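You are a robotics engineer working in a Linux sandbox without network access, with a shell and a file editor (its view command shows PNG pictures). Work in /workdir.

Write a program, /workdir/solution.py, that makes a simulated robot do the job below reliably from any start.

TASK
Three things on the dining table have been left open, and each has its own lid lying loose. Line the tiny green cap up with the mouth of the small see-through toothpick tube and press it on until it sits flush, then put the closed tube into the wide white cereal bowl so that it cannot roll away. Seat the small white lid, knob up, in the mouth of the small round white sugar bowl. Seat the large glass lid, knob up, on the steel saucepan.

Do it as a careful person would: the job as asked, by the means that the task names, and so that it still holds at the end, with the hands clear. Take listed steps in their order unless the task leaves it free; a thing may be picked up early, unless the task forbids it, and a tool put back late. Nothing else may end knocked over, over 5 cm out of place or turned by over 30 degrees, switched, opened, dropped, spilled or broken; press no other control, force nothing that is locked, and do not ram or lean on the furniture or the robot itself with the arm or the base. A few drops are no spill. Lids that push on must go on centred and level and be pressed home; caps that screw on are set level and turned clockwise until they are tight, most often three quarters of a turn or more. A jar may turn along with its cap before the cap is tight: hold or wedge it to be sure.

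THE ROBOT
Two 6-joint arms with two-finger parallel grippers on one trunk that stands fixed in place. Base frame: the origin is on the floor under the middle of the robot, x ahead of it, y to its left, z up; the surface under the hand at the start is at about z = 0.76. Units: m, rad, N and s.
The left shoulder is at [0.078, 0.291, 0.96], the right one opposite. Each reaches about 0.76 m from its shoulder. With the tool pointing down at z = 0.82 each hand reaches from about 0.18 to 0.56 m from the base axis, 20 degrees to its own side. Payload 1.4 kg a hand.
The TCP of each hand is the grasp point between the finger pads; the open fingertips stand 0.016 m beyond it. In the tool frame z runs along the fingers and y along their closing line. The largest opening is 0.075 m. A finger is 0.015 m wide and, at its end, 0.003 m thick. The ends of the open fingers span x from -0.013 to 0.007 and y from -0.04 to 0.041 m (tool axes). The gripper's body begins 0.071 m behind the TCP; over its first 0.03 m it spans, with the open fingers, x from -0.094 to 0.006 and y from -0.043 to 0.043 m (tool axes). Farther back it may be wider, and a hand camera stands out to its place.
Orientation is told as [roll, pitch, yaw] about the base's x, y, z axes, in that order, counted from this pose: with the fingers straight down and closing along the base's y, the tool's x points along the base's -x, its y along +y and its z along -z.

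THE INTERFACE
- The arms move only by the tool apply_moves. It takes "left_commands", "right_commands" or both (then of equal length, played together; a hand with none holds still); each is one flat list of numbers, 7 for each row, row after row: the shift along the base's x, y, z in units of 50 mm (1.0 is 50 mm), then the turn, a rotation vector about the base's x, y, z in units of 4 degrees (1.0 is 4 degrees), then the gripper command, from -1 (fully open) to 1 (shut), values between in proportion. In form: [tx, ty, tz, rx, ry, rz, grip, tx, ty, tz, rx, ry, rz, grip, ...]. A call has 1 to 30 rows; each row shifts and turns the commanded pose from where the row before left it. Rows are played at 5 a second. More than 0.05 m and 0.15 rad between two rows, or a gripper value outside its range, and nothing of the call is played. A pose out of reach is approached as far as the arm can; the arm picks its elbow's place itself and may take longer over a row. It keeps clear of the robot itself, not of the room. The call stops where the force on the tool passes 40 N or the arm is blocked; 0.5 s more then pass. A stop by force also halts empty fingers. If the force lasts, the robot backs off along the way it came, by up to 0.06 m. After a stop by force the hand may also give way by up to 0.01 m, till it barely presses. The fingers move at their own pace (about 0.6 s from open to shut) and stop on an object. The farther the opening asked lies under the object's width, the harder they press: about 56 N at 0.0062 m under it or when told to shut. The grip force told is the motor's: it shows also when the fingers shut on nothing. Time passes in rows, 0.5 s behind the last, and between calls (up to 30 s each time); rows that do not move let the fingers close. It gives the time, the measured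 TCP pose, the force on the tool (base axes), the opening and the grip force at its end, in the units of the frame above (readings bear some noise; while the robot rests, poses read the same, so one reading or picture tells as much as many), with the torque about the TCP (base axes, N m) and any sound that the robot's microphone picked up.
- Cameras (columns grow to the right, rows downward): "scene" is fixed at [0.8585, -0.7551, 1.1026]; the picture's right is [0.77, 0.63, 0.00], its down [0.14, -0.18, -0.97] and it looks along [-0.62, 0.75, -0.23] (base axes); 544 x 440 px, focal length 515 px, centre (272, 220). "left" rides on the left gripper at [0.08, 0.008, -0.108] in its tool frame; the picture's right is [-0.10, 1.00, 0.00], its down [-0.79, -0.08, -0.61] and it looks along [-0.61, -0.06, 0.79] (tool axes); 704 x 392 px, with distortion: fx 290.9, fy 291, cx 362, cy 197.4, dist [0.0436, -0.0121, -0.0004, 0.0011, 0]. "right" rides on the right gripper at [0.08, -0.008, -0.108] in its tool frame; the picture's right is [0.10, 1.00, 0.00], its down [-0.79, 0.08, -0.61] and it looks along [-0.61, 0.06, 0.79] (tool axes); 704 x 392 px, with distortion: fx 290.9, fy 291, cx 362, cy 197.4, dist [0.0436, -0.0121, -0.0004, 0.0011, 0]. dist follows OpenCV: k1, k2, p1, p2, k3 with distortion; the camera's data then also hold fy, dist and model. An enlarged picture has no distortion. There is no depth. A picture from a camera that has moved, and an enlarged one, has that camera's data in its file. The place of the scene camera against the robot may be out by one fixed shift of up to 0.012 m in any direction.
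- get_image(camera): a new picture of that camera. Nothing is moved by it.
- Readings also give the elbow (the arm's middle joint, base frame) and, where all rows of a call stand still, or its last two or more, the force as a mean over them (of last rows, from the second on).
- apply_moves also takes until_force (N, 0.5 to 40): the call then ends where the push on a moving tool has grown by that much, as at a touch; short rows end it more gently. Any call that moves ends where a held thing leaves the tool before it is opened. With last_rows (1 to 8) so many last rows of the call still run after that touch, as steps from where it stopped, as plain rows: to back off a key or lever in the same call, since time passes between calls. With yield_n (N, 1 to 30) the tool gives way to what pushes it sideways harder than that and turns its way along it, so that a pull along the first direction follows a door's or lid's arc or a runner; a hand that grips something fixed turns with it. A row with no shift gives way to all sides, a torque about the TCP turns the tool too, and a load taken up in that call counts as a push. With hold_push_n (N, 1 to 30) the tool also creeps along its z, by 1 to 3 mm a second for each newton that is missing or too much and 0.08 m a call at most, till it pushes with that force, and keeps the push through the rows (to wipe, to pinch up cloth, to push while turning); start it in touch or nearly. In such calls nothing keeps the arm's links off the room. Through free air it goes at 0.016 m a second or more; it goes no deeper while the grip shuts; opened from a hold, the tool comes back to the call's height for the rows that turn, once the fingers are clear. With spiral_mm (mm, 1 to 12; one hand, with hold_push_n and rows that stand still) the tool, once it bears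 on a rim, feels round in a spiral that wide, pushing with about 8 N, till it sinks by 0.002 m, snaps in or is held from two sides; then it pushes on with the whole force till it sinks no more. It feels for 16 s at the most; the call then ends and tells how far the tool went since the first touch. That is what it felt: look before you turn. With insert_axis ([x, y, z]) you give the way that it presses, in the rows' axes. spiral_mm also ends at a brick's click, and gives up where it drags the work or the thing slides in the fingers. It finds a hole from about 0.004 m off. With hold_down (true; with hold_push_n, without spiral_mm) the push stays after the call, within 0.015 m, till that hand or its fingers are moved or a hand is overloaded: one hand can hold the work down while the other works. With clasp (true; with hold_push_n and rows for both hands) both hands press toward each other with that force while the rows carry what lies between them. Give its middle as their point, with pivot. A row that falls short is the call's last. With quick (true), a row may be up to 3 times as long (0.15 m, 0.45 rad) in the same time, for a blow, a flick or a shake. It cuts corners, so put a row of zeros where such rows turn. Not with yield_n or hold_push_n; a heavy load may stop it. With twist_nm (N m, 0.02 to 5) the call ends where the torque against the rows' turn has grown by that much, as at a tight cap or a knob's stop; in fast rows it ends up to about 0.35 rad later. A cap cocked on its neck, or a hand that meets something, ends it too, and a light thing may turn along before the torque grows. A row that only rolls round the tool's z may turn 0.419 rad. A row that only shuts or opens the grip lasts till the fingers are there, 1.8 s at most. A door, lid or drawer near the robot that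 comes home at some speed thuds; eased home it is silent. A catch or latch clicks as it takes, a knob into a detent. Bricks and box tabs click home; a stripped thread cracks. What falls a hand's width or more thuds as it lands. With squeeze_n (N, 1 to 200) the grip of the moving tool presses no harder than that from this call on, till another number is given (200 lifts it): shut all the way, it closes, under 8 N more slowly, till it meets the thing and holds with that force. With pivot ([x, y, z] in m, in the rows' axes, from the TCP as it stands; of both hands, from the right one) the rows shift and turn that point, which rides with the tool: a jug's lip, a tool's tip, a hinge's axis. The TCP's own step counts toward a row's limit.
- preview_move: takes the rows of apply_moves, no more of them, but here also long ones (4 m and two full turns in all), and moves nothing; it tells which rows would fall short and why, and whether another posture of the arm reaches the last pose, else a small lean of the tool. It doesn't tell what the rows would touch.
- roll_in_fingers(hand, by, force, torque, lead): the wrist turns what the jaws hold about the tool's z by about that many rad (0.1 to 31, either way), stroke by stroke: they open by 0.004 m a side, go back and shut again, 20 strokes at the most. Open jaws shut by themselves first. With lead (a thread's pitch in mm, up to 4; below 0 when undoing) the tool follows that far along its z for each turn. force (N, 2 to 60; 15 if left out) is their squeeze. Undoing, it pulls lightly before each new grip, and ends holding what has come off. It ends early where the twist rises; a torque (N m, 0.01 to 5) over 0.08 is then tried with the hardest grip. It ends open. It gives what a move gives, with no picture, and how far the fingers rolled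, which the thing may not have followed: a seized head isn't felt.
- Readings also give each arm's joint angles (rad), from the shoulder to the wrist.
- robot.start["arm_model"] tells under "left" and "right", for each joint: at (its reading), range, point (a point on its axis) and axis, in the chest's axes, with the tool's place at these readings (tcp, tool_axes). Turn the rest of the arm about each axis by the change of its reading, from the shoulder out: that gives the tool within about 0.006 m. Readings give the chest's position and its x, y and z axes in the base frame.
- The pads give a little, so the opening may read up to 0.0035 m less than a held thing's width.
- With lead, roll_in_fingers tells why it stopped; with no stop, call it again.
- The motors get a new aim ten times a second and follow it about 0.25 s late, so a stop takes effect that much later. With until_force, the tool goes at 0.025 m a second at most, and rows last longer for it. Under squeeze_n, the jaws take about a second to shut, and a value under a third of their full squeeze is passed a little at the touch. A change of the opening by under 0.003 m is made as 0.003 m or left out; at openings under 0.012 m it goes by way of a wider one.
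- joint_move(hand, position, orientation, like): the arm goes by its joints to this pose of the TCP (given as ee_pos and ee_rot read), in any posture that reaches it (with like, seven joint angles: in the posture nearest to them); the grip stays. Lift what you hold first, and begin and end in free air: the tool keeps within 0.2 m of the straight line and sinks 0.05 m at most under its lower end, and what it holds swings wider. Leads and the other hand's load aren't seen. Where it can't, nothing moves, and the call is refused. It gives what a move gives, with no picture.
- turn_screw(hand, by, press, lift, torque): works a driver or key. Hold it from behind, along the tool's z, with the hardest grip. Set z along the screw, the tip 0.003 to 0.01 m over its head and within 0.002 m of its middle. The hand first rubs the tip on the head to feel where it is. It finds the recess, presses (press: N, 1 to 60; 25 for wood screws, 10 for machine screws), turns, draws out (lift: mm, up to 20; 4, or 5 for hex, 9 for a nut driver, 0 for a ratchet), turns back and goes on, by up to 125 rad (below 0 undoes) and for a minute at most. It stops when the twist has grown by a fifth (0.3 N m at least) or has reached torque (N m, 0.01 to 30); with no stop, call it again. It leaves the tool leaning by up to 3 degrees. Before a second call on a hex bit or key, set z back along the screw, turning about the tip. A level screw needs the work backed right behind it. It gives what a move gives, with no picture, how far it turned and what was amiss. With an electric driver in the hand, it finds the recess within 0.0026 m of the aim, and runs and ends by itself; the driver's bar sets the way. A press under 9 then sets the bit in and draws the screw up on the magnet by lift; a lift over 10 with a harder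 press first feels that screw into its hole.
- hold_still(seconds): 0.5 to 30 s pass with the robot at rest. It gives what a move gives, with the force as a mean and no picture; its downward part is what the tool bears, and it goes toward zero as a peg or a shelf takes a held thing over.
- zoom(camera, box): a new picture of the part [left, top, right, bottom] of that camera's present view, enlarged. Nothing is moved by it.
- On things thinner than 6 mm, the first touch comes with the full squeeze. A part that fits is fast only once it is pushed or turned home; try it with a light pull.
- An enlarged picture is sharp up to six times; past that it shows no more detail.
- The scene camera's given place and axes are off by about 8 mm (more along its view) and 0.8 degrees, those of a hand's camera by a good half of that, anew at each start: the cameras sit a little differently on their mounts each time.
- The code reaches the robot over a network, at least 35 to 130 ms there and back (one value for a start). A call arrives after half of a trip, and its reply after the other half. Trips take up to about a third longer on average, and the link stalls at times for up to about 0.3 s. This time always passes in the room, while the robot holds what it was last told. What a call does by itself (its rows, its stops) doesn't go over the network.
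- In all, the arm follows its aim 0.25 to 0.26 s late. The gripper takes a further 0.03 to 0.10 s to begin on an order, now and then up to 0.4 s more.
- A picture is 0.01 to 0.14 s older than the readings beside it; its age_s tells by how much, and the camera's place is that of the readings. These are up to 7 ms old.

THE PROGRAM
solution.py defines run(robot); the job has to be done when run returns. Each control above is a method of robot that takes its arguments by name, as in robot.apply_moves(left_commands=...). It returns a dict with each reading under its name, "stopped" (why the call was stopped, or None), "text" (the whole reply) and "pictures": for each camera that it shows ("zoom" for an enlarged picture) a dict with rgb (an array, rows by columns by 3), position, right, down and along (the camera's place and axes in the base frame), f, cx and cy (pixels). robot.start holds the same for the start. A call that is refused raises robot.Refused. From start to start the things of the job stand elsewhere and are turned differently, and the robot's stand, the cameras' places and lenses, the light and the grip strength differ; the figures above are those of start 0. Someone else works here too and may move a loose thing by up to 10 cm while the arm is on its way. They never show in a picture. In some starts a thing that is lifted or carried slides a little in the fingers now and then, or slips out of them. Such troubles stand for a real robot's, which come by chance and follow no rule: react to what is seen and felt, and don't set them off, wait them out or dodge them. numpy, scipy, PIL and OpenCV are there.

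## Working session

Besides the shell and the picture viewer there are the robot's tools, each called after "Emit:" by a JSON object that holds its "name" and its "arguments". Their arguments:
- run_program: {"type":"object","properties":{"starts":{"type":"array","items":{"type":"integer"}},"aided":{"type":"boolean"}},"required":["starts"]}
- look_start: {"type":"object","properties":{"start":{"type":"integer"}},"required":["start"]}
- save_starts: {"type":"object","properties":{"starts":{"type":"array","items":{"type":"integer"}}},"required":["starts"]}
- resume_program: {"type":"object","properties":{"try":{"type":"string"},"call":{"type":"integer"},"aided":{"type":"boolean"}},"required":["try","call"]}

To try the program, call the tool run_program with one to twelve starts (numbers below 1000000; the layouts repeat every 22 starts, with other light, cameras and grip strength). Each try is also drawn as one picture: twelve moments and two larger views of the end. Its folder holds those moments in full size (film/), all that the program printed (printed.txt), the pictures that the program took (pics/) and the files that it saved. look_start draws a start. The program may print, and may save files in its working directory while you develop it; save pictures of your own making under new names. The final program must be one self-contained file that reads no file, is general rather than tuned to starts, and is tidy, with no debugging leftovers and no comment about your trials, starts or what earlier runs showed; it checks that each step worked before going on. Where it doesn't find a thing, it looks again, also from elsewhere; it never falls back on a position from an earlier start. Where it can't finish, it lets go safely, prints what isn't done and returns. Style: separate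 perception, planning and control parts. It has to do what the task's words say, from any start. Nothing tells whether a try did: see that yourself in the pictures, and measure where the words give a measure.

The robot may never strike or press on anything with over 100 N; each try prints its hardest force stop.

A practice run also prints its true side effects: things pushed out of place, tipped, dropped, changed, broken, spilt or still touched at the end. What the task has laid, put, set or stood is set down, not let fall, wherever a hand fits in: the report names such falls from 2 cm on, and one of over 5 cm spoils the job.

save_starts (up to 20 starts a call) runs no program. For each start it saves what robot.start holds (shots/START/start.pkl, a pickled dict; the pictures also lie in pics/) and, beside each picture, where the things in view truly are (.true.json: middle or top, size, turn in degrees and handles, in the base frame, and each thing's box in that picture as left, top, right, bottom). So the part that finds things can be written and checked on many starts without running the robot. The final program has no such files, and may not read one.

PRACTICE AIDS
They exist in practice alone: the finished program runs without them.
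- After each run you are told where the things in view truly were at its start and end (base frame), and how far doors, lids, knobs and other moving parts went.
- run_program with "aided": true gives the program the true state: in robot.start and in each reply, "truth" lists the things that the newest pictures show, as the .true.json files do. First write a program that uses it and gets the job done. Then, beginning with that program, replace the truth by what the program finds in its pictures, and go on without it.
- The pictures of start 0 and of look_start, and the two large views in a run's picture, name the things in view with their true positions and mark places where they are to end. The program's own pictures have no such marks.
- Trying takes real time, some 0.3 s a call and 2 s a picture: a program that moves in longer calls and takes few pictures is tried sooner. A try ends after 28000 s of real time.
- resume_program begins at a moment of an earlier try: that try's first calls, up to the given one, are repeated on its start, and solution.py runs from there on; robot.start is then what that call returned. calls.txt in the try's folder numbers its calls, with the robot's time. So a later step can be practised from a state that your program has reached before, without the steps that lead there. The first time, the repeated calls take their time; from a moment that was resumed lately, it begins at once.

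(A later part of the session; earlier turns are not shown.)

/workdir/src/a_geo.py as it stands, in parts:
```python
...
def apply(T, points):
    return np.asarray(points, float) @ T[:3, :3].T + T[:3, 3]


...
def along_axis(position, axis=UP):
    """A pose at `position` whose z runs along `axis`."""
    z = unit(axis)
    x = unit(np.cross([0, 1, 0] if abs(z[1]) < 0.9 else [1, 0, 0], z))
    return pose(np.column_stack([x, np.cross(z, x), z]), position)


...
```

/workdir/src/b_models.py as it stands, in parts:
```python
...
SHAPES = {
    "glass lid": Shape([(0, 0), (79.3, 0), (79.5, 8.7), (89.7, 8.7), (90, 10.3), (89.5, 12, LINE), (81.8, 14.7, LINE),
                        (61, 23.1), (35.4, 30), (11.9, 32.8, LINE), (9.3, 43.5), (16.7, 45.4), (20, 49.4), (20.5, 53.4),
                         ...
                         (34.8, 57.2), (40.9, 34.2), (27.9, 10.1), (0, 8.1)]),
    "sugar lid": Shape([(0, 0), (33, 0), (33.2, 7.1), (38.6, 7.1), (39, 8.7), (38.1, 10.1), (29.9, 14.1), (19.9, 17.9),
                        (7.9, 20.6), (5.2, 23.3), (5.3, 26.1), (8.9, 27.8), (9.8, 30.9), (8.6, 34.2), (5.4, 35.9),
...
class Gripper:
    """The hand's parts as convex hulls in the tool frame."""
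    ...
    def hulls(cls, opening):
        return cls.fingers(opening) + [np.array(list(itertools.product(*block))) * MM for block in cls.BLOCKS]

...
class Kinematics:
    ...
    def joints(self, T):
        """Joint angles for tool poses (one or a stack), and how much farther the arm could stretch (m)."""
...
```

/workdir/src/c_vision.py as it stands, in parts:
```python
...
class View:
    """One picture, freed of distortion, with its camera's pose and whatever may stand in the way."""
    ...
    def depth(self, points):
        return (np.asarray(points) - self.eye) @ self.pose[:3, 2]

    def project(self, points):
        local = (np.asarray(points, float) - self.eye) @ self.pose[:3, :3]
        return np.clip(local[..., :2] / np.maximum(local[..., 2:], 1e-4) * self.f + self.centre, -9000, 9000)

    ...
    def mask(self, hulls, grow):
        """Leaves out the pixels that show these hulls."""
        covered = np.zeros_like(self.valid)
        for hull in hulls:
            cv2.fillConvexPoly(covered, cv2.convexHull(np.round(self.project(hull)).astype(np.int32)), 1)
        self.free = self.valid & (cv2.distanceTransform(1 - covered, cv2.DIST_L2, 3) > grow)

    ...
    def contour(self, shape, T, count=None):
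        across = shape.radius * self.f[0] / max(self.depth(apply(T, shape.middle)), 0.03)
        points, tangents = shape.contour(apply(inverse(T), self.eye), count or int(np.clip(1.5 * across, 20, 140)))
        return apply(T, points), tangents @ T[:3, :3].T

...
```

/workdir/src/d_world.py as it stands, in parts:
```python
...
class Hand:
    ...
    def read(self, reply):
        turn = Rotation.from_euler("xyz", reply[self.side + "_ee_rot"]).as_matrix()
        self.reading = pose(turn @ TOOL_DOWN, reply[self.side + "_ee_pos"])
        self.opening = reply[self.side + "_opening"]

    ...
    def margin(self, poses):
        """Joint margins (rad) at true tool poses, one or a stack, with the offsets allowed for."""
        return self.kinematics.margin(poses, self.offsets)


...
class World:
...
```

```bash
cd /workdir && cat dev.py exp/base0.py exp/e1.py cat.py
```

```text
import pickle,sys,glob,os
np=None
exec(open('/workdir/src/geo.py').read()); exec(open('/workdir/src/vis0.py').read())
np.set_printoptions(precision=4,suppress=True,linewidth=200)
def truthd(tr): return {('cap' if t['name']=='lid' and t['size'][0]<0.03 else t['name']):t for t in tr}
def true_pose(t):
    n=t['name']; c=np.array(t['centre'],float)
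    if n=='saucepan': c[1]-=0.083
    if n=='toothpick tube': return upright(c*[1,1,0]+[-0.025,0,0.7705],[1,0,0])
    return upright([c[0],c[1],0.76])
def wcont(view,shape,T,count=120):
    P,t,pl=shape.contour(apply(inverse(T),view.eye),count); return apply(T,P),t@T[:3,:3].T,pl
def draw(view,items,sc=1,count=120):
    im=cv2.resize(view.rgb[:,:,::-1].copy(),None,fx=sc,fy=sc,interpolation=cv2.INTER_CUBIC)
    for it in items:
        P,_,_=wcont(view,it[0],it[1],count)
        for u in view.project(P):
            if abs(u).max()<3000: cv2.circle(im,tuple(np.round(((u+0.5)*sc-0.5)*16).astype(int)),10,it[2] if len(it)>2 else (0,0,255),-1,cv2.LINE_AA,4)
    return im
def mont(ims,cols,out='/workdir/v/a.png'):
    H=max(i.shape[0] for i in ims);W=max(i.shape[1] for i in ims)
    res=[cv2.copyMakeBorder(i,0,H-i.shape[0],0,W-i.shape[1],0) for i in ims]
    while len(res)%cols: res.append(np.zeros_like(res[0]))
    cv2.imwrite(out,np.vstack([np.hstack(res[k:k+cols]) for k in range(0,len(res),cols)]))
PROF={
'sugar bowl lid':[(0,0),(33,0,1),(33,7.5),(38,7.5),(39,9.3),(38,11),(30,15),(20,18.5),(8,21),(5.3,23.5),(5.3,26),(8.7,27.7),(9.8,31),(8.9,34.3),(5.5,35.8),(0,36)],
'sugar bowl':[(0,0),(29,0),(30,3),(30.5,7),(38,15),(43,25),(44.5,34),(43,45),(38,57),(37.5,59.5),(39,62),(38.3,64.2),(36.5,65),(34.8,64.2),(34.3,62),(35,57),(41,34),(28,10),(0,8)],
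'cereal bowl':[(0,0),(33,0),(33.5,6),(45,13),(57,25),(67,41),(73,57),(75,66),(74.5,67.6),(73,68),(71.7,67),(70,57),(64,42),(54,27),(42,16),(25,9),(0,7)],
'saucepan lid':[(0,0),(79,0,1),(79,9),(89,9),(90,11),(88.5,13,1),(80,15,1),(60,24),(35,31),(12,34,1),(10,44),(18,45),(21,49),(21,53),(18.5,57),(10,58),(0,58)],
'saucepan':[(0,0),(77,0),(81,4),(82,12),(82,82),(88.5,85),(89,86.3),(88,87,1),(81,84,1),(80.5,8),(75,4),(0,4)],
'cap':[(0,0),(11,0,1),(11,17),(10,18,1),(0,18)],
'toothpick tube':[(0,0),(10.2,0,1),(10.2,15),(10.5,15,1),(10.5,32,1),(10.2,32),(10.2,35,1),(8.3,35),(8.3,50,1),(0,50)],
}
PROF.update({
'sugar bowl lid':[(0,0),(33,0,1),(33.2,7.1),(38.6,7.1),(39,8.7),(38.1,10.1),(29.9,14.1),(19.9,17.9),(7.9,20.6),(5.2,23.3),(5.3,26.1),(8.9,27.8),(9.8,30.9),(8.6,34.2),(5.4,35.9),(0,36.1)],
'sugar bowl':[(0,0),(28.7,0),(29.9,2.9),(31,6.5),(37.8,15),(43,24.8),(44.5,33.6),(42.4,44.3),(38.1,56.5),(37.7,59),(39,61.5),(38.6,63.8),(37.1,65),(35.5,64.6),(34.5,62.4),(34.8,57.2),(40.9,34.2),(27.9,10.1),(0,8.1)],
'cereal bowl':[(0,0),(33.5,0),(33.8,6.2),(45.2,13.5),(57.5,25),(67.5,40.8),(73,56.8),(74.4,66.2),(73.7,68.1),(72.6,68.2),(71.5,67),(69.6,57),(63.7,42),(53.7,27.2),(41.8,16.2),(25,8),(0,7.3)],
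'saucepan lid':[(0,0),(79.3,0,1),(79.5,8.7),(89.7,8.7),(90,10.3),(89.5,12,1),(81.8,14.7,1),(61,23.1),(35.4,30),(11.9,32.8,1),(9.3,43.5),(16.7,45.4),(20,49.4),(20.5,53.4),(18.6,57.3),(10,58.1),(0,58)],
'saucepan':[(0,0),(79,0),(84.2,3.7),(84.6,12.4),(84.4,84.3),(88.8,88.1),(89,89.5),(88.7,90.2,1),(83.4,85.3,1),(82.5,8.2),(76,4),(0,4)],
'cap':[(0,0),(11.1,0,1),(11.1,17.2),(10.5,17.8,1),(0,17.8)],
'toothpick tube':[(0,0),(10.3,0,1),(10.4,15.2),(10.65,15.3,1),(10.65,32,1),(10.4,32.1),(10.4,34.7,1),(8.5,34.7),(8.5,50,1),(0,50)]})
SH={n:Shape(p,n=='toothpick tube') for n,p in PROF.items()}
def camfit(v,items,spreads,sp_=0.02,sr=0.1):
    T0=v.T.copy()
    for sp in spreads:
        Js,es,ss=[],[],[]
        for sh,T in items:
            P,t,_=wcont(v,sh,T,100 if sh.radius>0.02 else 30)
            if ((P-v.eye)@v.T[:3,2]).min()<0.03: continue
            k,e,s,g=edge_offsets(v,P,t,sp)
            Js.append(-np.hstack([g,np.cross(P[k]-v.eye,g)]));es.append(e);ss.append(s)
        J,e,s=np.vstack(Js),np.concatenate(es),np.concatenate(ss)
        x=np.zeros(6); pr=np.array([1/sp_]*3+[1/sr]*3)**2*5
        x0=np.r_[T0[:3,3]-v.eye,rotvec(T0[:3,:3]@v.T[:3,:3].T)]
        for _ in range(3):
            w=s/(1+((e-J@x)/(0.5*sp))**2)/max(1,sp/2)**2
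            A=(J.T*w)@J+np.diag(pr)
            x=np.linalg.solve(A,(J.T*w)@e+pr*x0)
        v.T=pose(rotation(x[3:])@v.T[:3,:3],v.eye+x[:3])
    return np.mean(s*np.exp(-0.5*(e/1.0)**2)),np.sqrt(np.diag(np.linalg.inv(A))*5)
def orient_maps(v,blur):
    g=cv2.GaussianBlur(v.lab[...,0],(0,0),1.0); gx,gy=cv2.Sobel(g,-1,1,0),cv2.Sobel(g,-1,0,1)
    m=np.hypot(gx,gy)+1e-6; s=m**2/(m**2+10**2)*v.free
    return cv2.GaussianBlur(np.dstack([s*(gx*gx-gy*gy)/m**2,s*2*gx*gy/m**2]).astype(np.float32),(0,0),blur)
def caminit(v,items,rng=7):
    M=orient_maps(v,2.5)
    Ps,ts=zip(*[wcont(v,sh,T,60 if sh.radius>0.02 else 20)[:2] for sh,T in items]); P=np.vstack(Ps);t=np.vstack(ts)
    k=((P-v.eye)@v.T[:3,2]>0.05); P,t=P[k],t[k]
    px=v.project(P); tt=unit(v.project(P+1e-4*t)-px); a=np.arctan2(tt[:,1],tt[:,0])+np.pi/2
    g=np.radians(np.arange(-rng,rng+.1,0.8)); W=np.stack(np.meshgrid(g,g,g[::2]),-1).reshape(-1,3)
    Rs=Rotation.from_rotvec(W).as_matrix(); loc=(P-v.eye)@v.T[:3,:3]
    L=np.einsum('nj,kji->kni',loc,Rs); pp=L[...,:2]/np.maximum(L[...,2:],1e-3)*v.f+v.centre
    S=v.sample(M,pp); sc=(S[...,0]*np.cos(2*a)+S[...,1]*np.sin(2*a)).sum(1)
    v.T=pose(v.T[:3,:3]@Rs[sc.argmax()],v.eye)
import pickle, time
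np.set_printoptions(precision=4,suppress=True,linewidth=200)
class A0:
    def __init__(s,robot,h):
        s.r,s.h=robot,h; s.last=robot.start; s.cmd=s.T(); s.g=-1
        s.k=Kinematics(robot.start['arm_model'][h],np.array(robot.start['chest position'])) if 'arm_model' in robot.start else None
    def T(s): return pose(Rotation.from_euler('xyz',s.last[s.h+'_ee_rot']).as_matrix()@TOOL_DOWN,s.last[s.h+'_ee_pos'])
    def go(s,T,step=0.035,still=2,grip=None,**kw):
        if grip is not None: s.g=grip
        d=T[:3,3]-s.cmd[:3,3]; w=rotvec(T[:3,:3]@s.cmd[:3,:3].T)
        n=max(1,int(np.ceil(max(np.linalg.norm(d)/step,np.linalg.norm(w)/0.12))))
        rows=[list(d/n/0.05)+list(w/n/np.radians(4))+[s.g]]*n+[[0]*6+[s.g]]*still
        for i in range(0,len(rows),30):
            s.last=s.r.apply_moves(**{s.h+'_commands':[float(x) for r in rows[i:i+30] for x in r]},**kw)
        s.cmd=T.copy()
        ex=[l for l in s.last['text'].split('\n') if 'reach' in l or 'stop' in l or 'sound' in l]
        if ex or s.last['stopped']: print('   !!',s.last['stopped'],ex)
        return s.last
LOG=[]
def snap(a,tag='',cam=None,box=None):
    cam=cam or a.h
    r=a.r.zoom(camera=cam,box=box) if box else a.r.get_image(camera=cam)
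    p=list(r['pictures'].values())[0]
    LOG.append(dict(tag=tag,cam=cam,hand=a.h,pic=p,T=a.T(),cmd=a.cmd.copy(),read={k:v for k,v in a.last.items() if k not in('pictures','text','truth')},truth=r.get('truth')))
    return p
def save(): pickle.dump(LOG,open('log.pkl','wb'))
def proj(p,X):
    d=np.asarray(X)-p['position']; return np.array([p['cx']+p['f']*(d@p['right'])/(d@p['along']),p['cy']+p['f']*(d@p['down'])/(d@p['along'])])
def zoom_at(a,cam,full,X,size,tag=''):
    c=proj(full,X); r=size*full['f']/((np.asarray(X)-full['position'])@full['along'])
    H,W=full['rgb'].shape[:2]
    return snap(a,tag,cam,[int(max(0,c[0]-r)),int(max(0,c[1]-r*H/W)),int(min(W,c[0]+r)),int(min(H,c[1]+r*H/W))])
def truth(r):
    return {('cap' if t['name']=='lid' and t['size'][0]<0.03 else t['name']):t for t in r['truth']}
def run(robot):
    L,R=A0(robot,'left'),A0(robot,'right')
    t=truth(robot.start); sc=robot.start['pictures']['scene']
    for n,sz in (('sugar bowl lid',0.055),('sugar bowl',0.07),('cereal bowl',0.1),('saucepan lid',0.11),('saucepan',0.2),('toothpick tube',0.04),('cap',0.03)):
        try: zoom_at(L,'scene',sc,t[n]['centre'],sz,n)
        except Exception as e: print(n,e)
    rad=np.radians
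    for a,sg in ((L,1),(R,-1)):
        home=a.cmd.copy()
        snap(a,'home')
        for x,y,z,yaw,tilt in ((0.36,0.16,0.98,-10,5),(0.45,0.10,0.98,-25,15),(0.45,0.10,0.92,-25,15),(0.55,0.10,0.94,-25,25),(0.55,0.22,0.98,-10,30),(0.45,0.25,0.98,-30,15),(0.38,0.25,1.02,-40,15),(0.36,0.05,0.98,-10,5),(0.40,0.0,0.90,0,10),(0.45,0.0,0.90,-30,30),(0.40,0.1,1.1,-20,35)):
            T=pose(tool_axes(rad(yaw*sg),rad(tilt)),[x,y*sg,z])
            print(a.h,a.k.margin(T))
            a.go(T); snap(a,'p'); print(a.T()[:3,3]-T[:3,3],rotvec(a.T()[:3,:3]@T[:3,:3].T),a.last[a.h+'_mean force'])
        a.go(pose(tool_axes(0,0.2),[0.3,0.4*sg,1.02]))
    save()
import sys,cv2,numpy as np
# cat.py out cols scale files...
out,cols,sc=sys.argv[1],int(sys.argv[2]),float(sys.argv[3])
ims=[cv2.imread(f) for f in sys.argv[4:]]
H=max(i.shape[0] for i in ims);W=max(i.shape[1] for i in ims)
res=[]
for f,i in zip(sys.argv[4:],ims):
    c=np.zeros((H,W,3),np.uint8);c[:i.shape[0],:i.shape[1]]=i
    c=cv2.resize(c,None,fx=sc,fy=sc,interpolation=cv2.INTER_AREA)
    cv2.putText(c,'/'.join(f.split('/')[-3:]).replace('/pics','')[-40:],(3,14),0,0.45,(0,255,255),1);res.append(c)
while len(res)%cols: res.append(np.zeros_like(res[0]))
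cv2.imwrite(out,np.vstack([np.hstack(res[k:k+cols]) for k in range(0,len(res),cols)]))
```

```bash
cd /workdir && ls runs runs/004_start1 runs/004_start1/pics | head -60; python3 cat.py v/a.png 2 1 start0/pics/000_scene.png start0/pics/000_left.png start0/pics/000_right.png shots/2/pics/*scene.png; cat shots/2/pics/*scene.true.json | head -80
```

```text
runs:
003_start0
004_start1
004_start2
004_start6
004_start9
005_start2

runs/004_start1:
calls.txt
film
film.png
log.pkl
pics
printed.txt
solution.py

runs/004_start1/pics:
000_left.json
000_left.png
000_right.json
000_right.png
000_scene.json
000_scene.png
001_zoom.json
001_zoom.png
002_zoom.json
002_zoom.png
003_zoom.json
003_zoom.png
004_zoom.json
004_zoom.png
005_zoom.json
005_zoom.png
006_zoom.json
006_zoom.png
007_zoom.json
007_zoom.png
008_left.json
008_left.png
010_left.json
010_left.png
012_left.json
012_left.png
015_left.json
015_left.png
017_left.json
017_left.png
019_left.json
019_left.png
022_left.json
022_left.png
024_left.json
024_left.png
026_left.json
026_left.png
029_left.json
029_left.png
031_left.json
031_left.png
{"time_s": 0.0, "things": [{"name": "sugar bowl lid", "centre": [0.391, -0.123, 0.778], "size": [0.078, 0.078, 0.036], "yaw": 54.0, "tilt": 0, "foot_top_z": [0.76, 0.796], "handles": [[0.391, -0.123, 0.792]], "box": [246, 298, 293, 329]}, {"name": "sugar bowl", "centre": [0.625, -0.208, 0.792], "size": [0.089, 0.089, 0.065], "yaw": 174.0, "tilt": 0, "foot_top_z": [0.76, 0.825], "box": [353, 331, 425, 406]}, {"name": "toothpick tube", "centre": [0.475, 0.049, 0.77], "size": [0.021, 0.021, 0.05], "yaw": 90.0, "tilt": 90, "foot_top_z": [0.755, 0.785], "box": [344, 281, 374, 298]}, {"name": "cereal bowl", "centre": [0.58, 0.04, 0.794], "size": [0.15, 0.148, 0.068], "yaw": 90.0, "tilt": 0, "foot_top_z":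 [0.76, 0.828], "box": [371, 258, 464, 320]}, {"name": "saucepan lid", "centre": [0.297, 0.252, 0.789], "size": [0.18, 0.18, 0.058], "yaw": -171.0, "tilt": 0, "foot_top_z": [0.76, 0.818], "handles": [[0.297, 0.252, 0.812]], "box": [285, 221, 363, 259]}, {"name": "saucepan", "centre": [0.58, 0.363, 0.809], "size": [0.344, 0.178, 0.097], "yaw": 90.0, "tilt": 0, "foot_top_z": [0.76, 0.857], "handles": [[0.58, 0.473, 0.845]], "box": [409, 198, 502, 283]}, {"name": "lid", "centre": [0.45, 0.14, 0.769], "size": [0.022, 0.022, 0.018], "yaw": 90.0, "tilt": 0, "foot_top_z": [0.76, 0.778], "box": [360, 266, 372, 278]}, {"name": "lid", "centre": [0.55, -0.705, 0.997], "size": [0.054, 0.054, 0.028], "yaw": 90.0, "tilt": 0, "foot_top_z": [0.983, 1.011]}, {"name": "orange flask", "centre": [0.55, -0.705, 0.884], "size": [0.07, 0.07, 0.248], "yaw": 90.0, "tilt": 0, "foot_top_z": [0.76, 1.008]}]}
```

View /workdir/v/a.png

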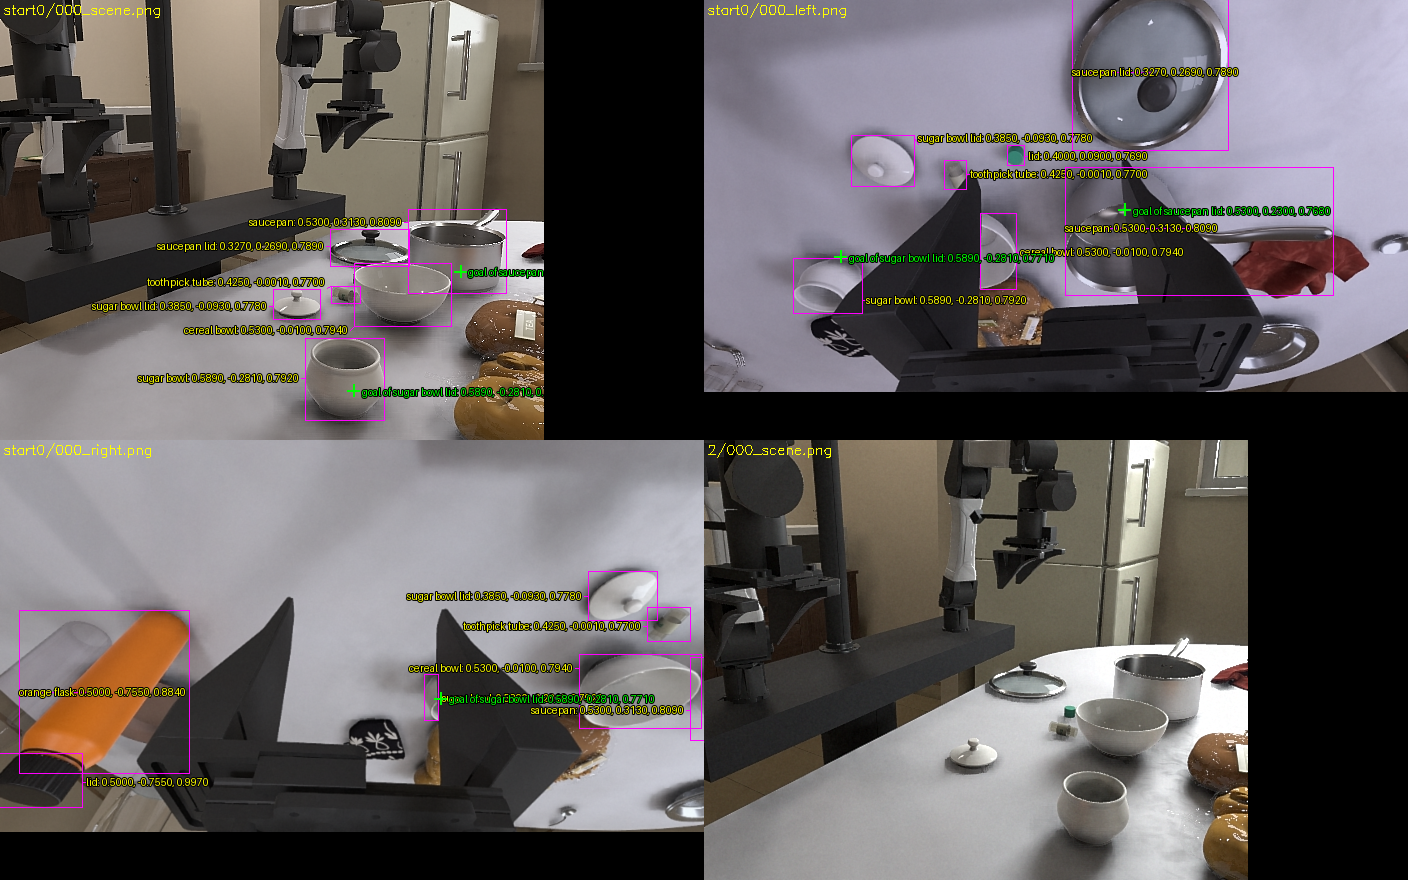

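```bash
cd /workdir && cat > lib.py <<'EOF'
import pickle,sys,glob,os,time,json
for _f in sorted(glob.glob('/workdir/src/[a-z]_*.py')): exec(compile(open(_f).read(),_f,'exec'))
np.set_printoptions(precision=4,suppress=True,linewidth=200)
TN={'sugar bowl lid':'sugar lid','sugar bowl':'sugar bowl','toothpick tube':'tube','cereal bowl':'cereal bowl','saucepan lid':'glass lid','saucepan':'saucepan'}
def truthd(tr):
    out={}
    for t in tr:
        n='cap' if t['name']=='lid' and t['size'][0]<0.03 else TN.get(t['name'])
        if n: out[n]=t
    return out
def true_pose(n,t):
    c=np.array(t['centre'],float)
    if n=='saucepan': c[1]-=0.083
    if n=='tube': return along_axis(c*[1,1,0]+[-0.025,0,0.7705],[1,0,0])
    return along_axis([c[0],c[1],0.76])
def start_of(n): return pickle.load(open(f'/workdir/shots/{n}/start.pkl','rb'))
def truth_of(n):
    f=glob.glob(f'/workdir/shots/{n}/pics/*scene.true.json')[0]
    return {k:true_pose(k,t) for k,t in truthd(json.load(open(f))['things']).items()}
def bgr(view): return (cv2.cvtColor(view.lab,cv2.COLOR_Lab2BGR)*255).clip(0,255).astype(np.uint8)
def dots(im,px,sc,col):
    for u in px:
        if abs(u).max()<3000: cv2.circle(im,tuple(np.round(((u+0.5)*sc-0.5)*16).astype(int)),12,col,-1,cv2.LINE_AA,4)
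def draw(view,items,sc=1,text=''):
    im=bgr(view); im[view.free==0]=im[view.free==0]*[1,0.6,0.6]+[40,0,0] if 0 else (im[view.free==0]*0.7+[60,0,0]).clip(0,255)
    im=cv2.resize(im,None,fx=sc,fy=sc,interpolation=cv2.INTER_CUBIC)
    for it in items:
        if view.depth(apply(it[1],it[0].middle))<0.02: continue
        P,_=view.contour(it[0],it[1])
        if len(P): dots(im,view.project(P),sc,it[2] if len(it)>2 else (0,0,255))
    cv2.putText(im,text,(3,14),0,0.45,(0,255,255),1)
    return im
def mont(ims,cols,out='/workdir/v/a.png',sc=1):
    H=max(i.shape[0] for i in ims);W=max(i.shape[1] for i in ims)
    res=[cv2.copyMakeBorder(i,0,H-i.shape[0],0,W-i.shape[1],0) for i in ims]
    while len(res)%cols: res.append(np.zeros_like(res[0]))
    im=np.vstack([np.hstack(res[k:k+cols]) for k in range(0,len(res),cols)])
    cv2.imwrite(out,cv2.resize(im,None,fx=sc,fy=sc,interpolation=cv2.INTER_AREA) if sc!=1 else im)
EOF
cat > t6.py <<'EOF'
exec(open('/workdir/lib.py').read())
for n in (1,2):
    st=start_of(n); W=World(st); log=pickle.load(open(f'runs/004_start{n}/log.pkl','rb'))
    for side in ('left','right'):
        h=W.hands[side]; k=h.kinematics
        print(side,k.signs,k.limits.T,k.crank,k.upper,k.fore,k.link,k.wrist)
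        for e in log:
            if e['cam']==side:
                q=np.array(e['read'][side+'_joint angles'])[k.MOVING]
                print((k.joints(e['T'])[0]-q), k.margin(e['T'],np.zeros(6)))
    break
ims=[]
for side in ('left','right'):
    h=W.hands[side]
    v=View(st['pictures'][side]); v.pose=h.camera
    v.mask([apply(h.pose,x) for x in Gripper.hulls(h.opening)[:-2]],2)
    ims.append(draw(v,[]))
mont(ims,2)
EOF
python3 t6.py
```

```text
left [-1.  1.] [[-2.5831 -1.5359  0.0349 -1.5359  0.0349 -2.0595]
 [ 3.0194  2.0595  3.0543  1.5359  3.1067  2.0595]] 0.24006793154134742 0.2639896399482375 0.2522603417107017 0.07391840543915608 [-0.044  -0.0001 -0.1664]
[-0.0011 -0.0009  0.0012 -0.0017  0.     -0.0011] -0.031446671582401706
[-0.001   0.0016 -0.0011  0.0016 -0.0004  0.0002] 0.152249904006784
[ 0.0011  0.0007 -0.0008 -0.0009 -0.0005  0.0005] 0.20578181005029622
[ 0.0003  0.0007 -0.0008  0.0001 -0.0008 -0.0001] 0.4467581742247995
[ 0.0002  0.0015 -0.0021  0.0012  0.0006  0.0017] 0.35183319191266443
[ 0.0002 -0.0016  0.0019 -0.0017  0.0001 -0.0003] 0.534544464605098
[-0.0002  0.0017 -0.0016  0.0008  0.     -0.0005] 0.28611141344682484
[-0.0006  0.0003 -0.0033  0.001   0.0004 -0.0001] 0.17690740895844687
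[ 0.0006  0.0004 -0.0019  0.0021  0.0014 -0.0012] 0.04376709991878365
[-0.0003  0.0006 -0.0022  0.0011  0.     -0.0011] 0.27278622942187775
[ 0.0005 -0.0005 -0.     -0.0005  0.      0.0008] 0.8434139681744263
[-0.0015 -0.0009 -0.0006  0.0005 -0.002  -0.0007] 0.31443925552350277
right [ 1. -1.] [[-2.5831 -1.5359  0.0349 -1.5359  0.0349 -2.0595]
 [ 3.0194  2.0595  3.0543  1.5359  3.1067  2.0595]] 0.2404235426808612 0.2640082195690126 0.2522242851114857 0.07401838304329326 [-0.044  -0.     -0.1663]
[ 0.0009  0.0023 -0.0025  0.0014  0.0011  0.0008] -0.0024725611129116504
[-0.0005 -0.0003  0.0001  0.0011  0.0001  0.0005] 0.16280015608314719
[ 0.0011  0.0013 -0.0009 -0.0006  0.0015  0.0005] 0.20544748563535348
[-0.      0.0015 -0.0026  0.001  -0.001   0.0006] 0.4479329187432311
[ 0.0009  0.0021 -0.007   0.0046 -0.0007 -0.0007] 0.35552901092027905
[ 0.0005 -0.0002  0.0011 -0.0023 -0.0007  0.0005] 0.5351641619172044
[-0.0012 -0.0001 -0.0006 -0.     -0.      0.0008] 0.291893011831778
[ 0.0006  0.0016 -0.001   0.0004  0.0005 -0.0004] 0.1795372606186721
[ 0.0003  0.0015 -0.003   0.002  -0.0009  0.0003] 0.053916345076064534
[ 0.0007  0.0011 -0.0019  0.0007  0.0005 -0.0003] 0.28218330160794985
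[ 0.0002  0.0002 -0.0007  0.0004  0.0003  0.0001] 0.8414744425457067
[ 0.0007  0.0015 -0.0019  0.0018  0.001   0.0013] 0.3111242554771561
```

View /workdir/v/a.png

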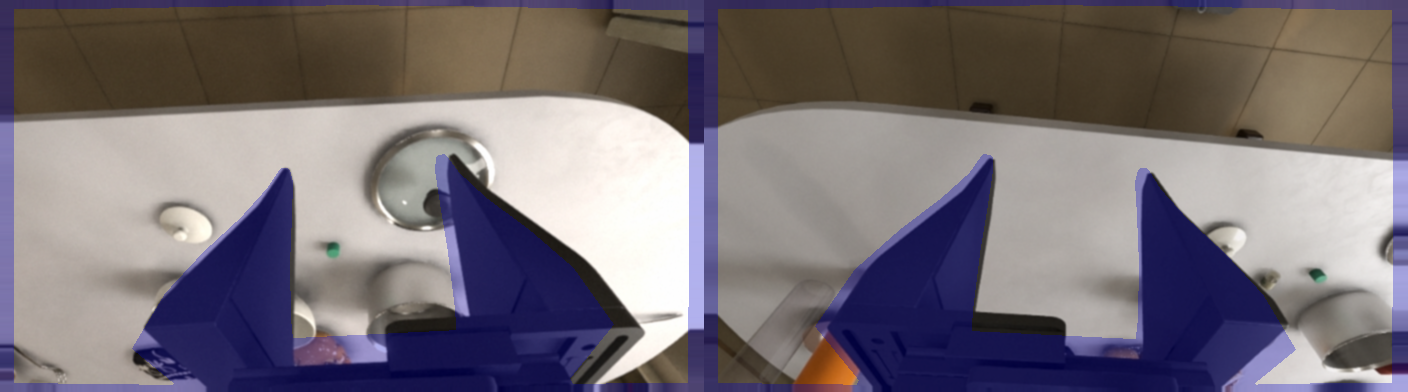

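```bash
cd /workdir && cat exp/e2.py; python3 - <<'EOF'
exec(open('/workdir/lib.py').read())
log=pickle.load(open('runs/005_start2/log.pkl','rb'))
for e in log:
    if isinstance(e,dict) and 'pic' in e:
        p=e['pic']; print(e['tag'],e['cam'],p['rgb'].shape,{k:np.round(v,4) if not isinstance(v,str) else v for k,v in p.items() if k not in('rgb','right','down')})
EOF
```

```text
def fk(model,chest,q):
    P=np.array(model['point'])+chest; A=np.array(model['axis']); G=np.eye(4)
    for k,i in enumerate((0,1,3,4,5,6)):
        a=unit(G[:3,:3]@A[i]); p=apply(G,P[i]); R=rotation(a*(q[k]-model['at'][i])); G=pose(R,p-R@p)@G
    return G@pose(np.array(model['tool_axes']).T,np.array(model['tcp'])+chest)
def run(robot):
    L,R=A0(robot,'left'),A0(robot,'right'); rad=np.radians
    m=robot.start['arm_model']['left']; ch=np.array(robot.start['chest position'])
    T=pose(tool_axes(rad(-20),rad(25)),[0.5,0.12,0.93]); L.go(T)
    q0=L.k.joints(T)[0]; rec=[]
    seq=list(range(0,30,2))+list(range(30,-30,-2))+list(range(-30,1,2))
    t=time.time()
    for k in seq:
        q=q0+k*0.001*np.array([1,1,-1,1,1,1])
        L.go(fk(m,ch,q),still=0); rec.append((q,L.k.joints(L.T())[0],L.last['left_ft_force'],L.last['clock']))
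    for k in range(4):
        L.last=robot.hold_still(seconds=1.0); rec.append((q,L.k.joints(L.T())[0],L.last['left_ft_force'],L.last['clock']))
    print('time per call',(time.time()-t)/len(seq))
    for a in (-30,24,-20,17,-14,12,-10,8,-6,4,-2,0):
        q=q0+a*0.001*np.array([1,1,-1,1,1,1]); L.go(fk(m,ch,q),still=0); rec.append((q,L.k.joints(L.T())[0],L.last['left_ft_force'],L.last['clock']))
    pickle.dump(rec,open('fric.pkl','wb'))
    R.go(pose(tool_axes(rad(60),rad(35)),[0.36,-0.16,0.99]))
    for yaw,g in ((-30,-1),(-30,1),(60,-1),(10,0.3)):
        T=pose(tool_axes(rad(-30),rad(10),rad(yaw+30)),[0.38,0.04,0.95]); print(L.k.margin(T))
        L.go(T,grip=g,still=4); f=snap(R,'side'); snap(R,'sidez',box=[230,40,490,260]); snap(L,'own'); snap(L,'ownz',box=[260,120,480,240])
        zoom_at(L,'scene',robot.start['pictures']['scene'],[0.38,0.04,1.02],0.16,'scene')
        print(L.last['left_opening'],L.last['left_finger_force'])
    save()
side right (392, 704, 3) {'position': array([ 0.3018, -0.2752,  1.0358]), 'along': array([ 0.4381,  0.8497, -0.2935]), 'f': np.float64(290.9), 'cx': np.float64(362.0), 'cy': np.float64(197.4), 'fy': np.float64(291.0), 'dist': array([ 0.0436, -0.0121, -0.0004,  0.0011,  0.    ]), 'model': 'radial', 'age_s': np.float64(0.106)}
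sidez right (390, 704, 3) {'position': array([ 0.3018, -0.2752,  1.0358]), 'along': array([ 0.4381,  0.8497, -0.2935]), 'f': np.float64(521.0), 'cx': np.float64(355.7), 'cy': np.float64(278.4), 'age_s': np.float64(0.133)}
own left (392, 704, 3) {'position': array([0.298 , 0.096 , 1.0415]), 'along': array([ 0.6095, -0.4184, -0.6734]), 'f': np.float64(290.9), 'cx': np.float64(362.0), 'cy': np.float64(197.4), 'fy': np.float64(291.0), 'dist': array([ 0.0436, -0.0121, -0.0004,  0.0011,  0.    ]), 'model': 'radial', 'age_s': np.float64(0.112)}
ownz left (390, 704, 3) {'position': array([0.2979, 0.096 , 1.0415]), 'along': array([ 0.6096, -0.4184, -0.6734]), 'f': np.float64(936.8), 'cx': np.float64(327.0), 'cy': np.float64(250.7), 'age_s': np.float64(0.139)}
scene scene (440, 544, 3) {'position': array([ 0.8043, -0.7678,  1.1551]), 'along': array([-0.5193,  0.8061, -0.2837]), 'f': np.float64(1547.0), 'cx': np.float64(137.0), 'cy': np.float64(440.0), 'age_s': np.float64(0.127)}
side right (392, 704, 3) {'position': array([ 0.3018, -0.2752,  1.0357]), 'along': array([ 0.4377,  0.8498, -0.2937]), 'f': np.float64(290.9), 'cx': np.float64(362.0), 'cy': np.float64(197.4), 'fy': np.float64(291.0), 'dist': array([ 0.0436, -0.0121, -0.0004,  0.0011,  0.    ]), 'model': 'radial', 'age_s': np.float64(0.11)}
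sidez right (390, 704, 3) {'position': array([ 0.3018, -0.2752,  1.0357]), 'along': array([ 0.4377,  0.8498, -0.2937]), 'f': np.float64(521.0), 'cx': np.float64(355.7), 'cy': np.float64(278.4), 'age_s': np.float64(0.127)}
own left (392, 704, 3) {'position': array([0.298 , 0.096 , 1.0428]), 'along': array([ 0.6092, -0.4178, -0.674 ]), 'f': np.float64(290.9), 'cx': np.float64(362.0), 'cy': np.float64(197.4), 'fy': np.float64(291.0), 'dist': array([ 0.0436, -0.0121, -0.0004,  0.0011,  0.    ]), 'model': 'radial', 'age_s': np.float64(0.116)}
ownz left (390, 704, 3) {'position': array([0.298 , 0.096 , 1.0428]), 'along': array([ 0.6092, -0.4178, -0.674 ]), 'f': np.float64(936.8), 'cx': np.float64(327.0), 'cy': np.float64(250.7), 'age_s': np.float64(0.133)}
scene scene (440, 544, 3) {'position': array([ 0.8043, -0.7678,  1.1551]), 'along': array([-0.5193,  0.8061, -0.2837]), 'f': np.float64(1547.0), 'cx': np.float64(137.0), 'cy': np.float64(440.0), 'age_s': np.float64(0.121)}
side right (392, 704, 3) {'position': array([ 0.3017, -0.2751,  1.0355]), 'along': array([ 0.4371,  0.85  , -0.2941]), 'f': np.float64(290.9), 'cx': np.float64(362.0), 'cy': np.float64(197.4), 'fy': np.float64(291.0), 'dist': array([ 0.0436, -0.0121, -0.0004,  0.0011,  0.    ]), 'model': 'radial', 'age_s': np.float64(0.132)}
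sidez right (390, 704, 3) {'position': array([ 0.3017, -0.2751,  1.0355]), 'along': array([ 0.4371,  0.85  , -0.2941]), 'f': np.float64(521.0), 'cx': np.float64(355.7), 'cy': np.float64(278.4), 'age_s': np.float64(0.126)}
own left (392, 704, 3) {'position': array([ 0.3177, -0.0166,  1.0518]), 'along': array([ 0.4738,  0.4331, -0.7668]), 'f': np.float64(290.9), 'cx': np.float64(362.0), 'cy': np.float64(197.4), 'fy': np.float64(291.0), 'dist': array([ 0.0436, -0.0121, -0.0004,  0.0011,  0.    ]), 'model': 'radial', 'age_s': np.float64(0.139)}
ownz left (390, 704, 3) {'position': array([ 0.3177, -0.0166,  1.0518]), 'along': array([ 0.4738,  0.4331, -0.7668]), 'f': np.float64(936.8), 'cx': np.float64(327.0), 'cy': np.float64(250.7), 'age_s': np.float64(0.122)}
scene scene (440, 544, 3) {'position': array([ 0.8043, -0.7678,  1.1551]), 'along': array([-0.5193,  0.8061, -0.2837]), 'f': np.float64(1547.0), 'cx': np.float64(137.0), 'cy': np.float64(440.0), 'age_s': np.float64(0.12)}
side right (392, 704, 3) {'position': array([ 0.3017, -0.275 ,  1.0354]), 'along': array([ 0.4367,  0.8501, -0.2944]), 'f': np.float64(290.9), 'cx': np.float64(362.0), 'cy': np.float64(197.4), 'fy': np.float64(291.0), 'dist': array([ 0.0436, -0.0121, -0.0004,  0.0011,  0.    ]), 'model': 'radial', 'age_s': np.float64(0.107)}
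sidez right (390, 704, 3) {'position': array([ 0.3017, -0.275 ,  1.0354]), 'along': array([ 0.4367,  0.8501, -0.2944]), 'f': np.float64(521.0), 'cx': np.float64(355.7), 'cy': np.float64(278.4), 'age_s': np.float64(0.133)}
own left (392, 704, 3) {'position': array([0.2843, 0.0445, 1.0471]), 'along': array([ 0.7246, -0.0147, -0.689 ]), 'f': np.float64(290.9), 'cx': np.float64(362.0), 'cy': np.float64(197.4), 'fy': np.float64(291.0), 'dist': array([ 0.0436, -0.0121, -0.0004,  0.0011,  0.    ]), 'model': 'radial', 'age_s': np.float64(0.113)}
ownz left (390, 704, 3) {'position': array([0.2843, 0.0445, 1.0471]), 'along': array([ 0.7246, -0.0147, -0.689 ]), 'f': np.float64(936.8), 'cx': np.float64(327.0), 'cy': np.float64(250.7), 'age_s': np.float64(0.14)}
scene scene (440, 544, 3) {'position': array([ 0.8043, -0.7678,  1.1551]), 'along': array([-0.5193,  0.8061, -0.2837]), 'f': np.float64(1547.0), 'cx': np.float64(137.0), 'cy': np.float64(440.0), 'age_s': np.float64(0.127)}
```

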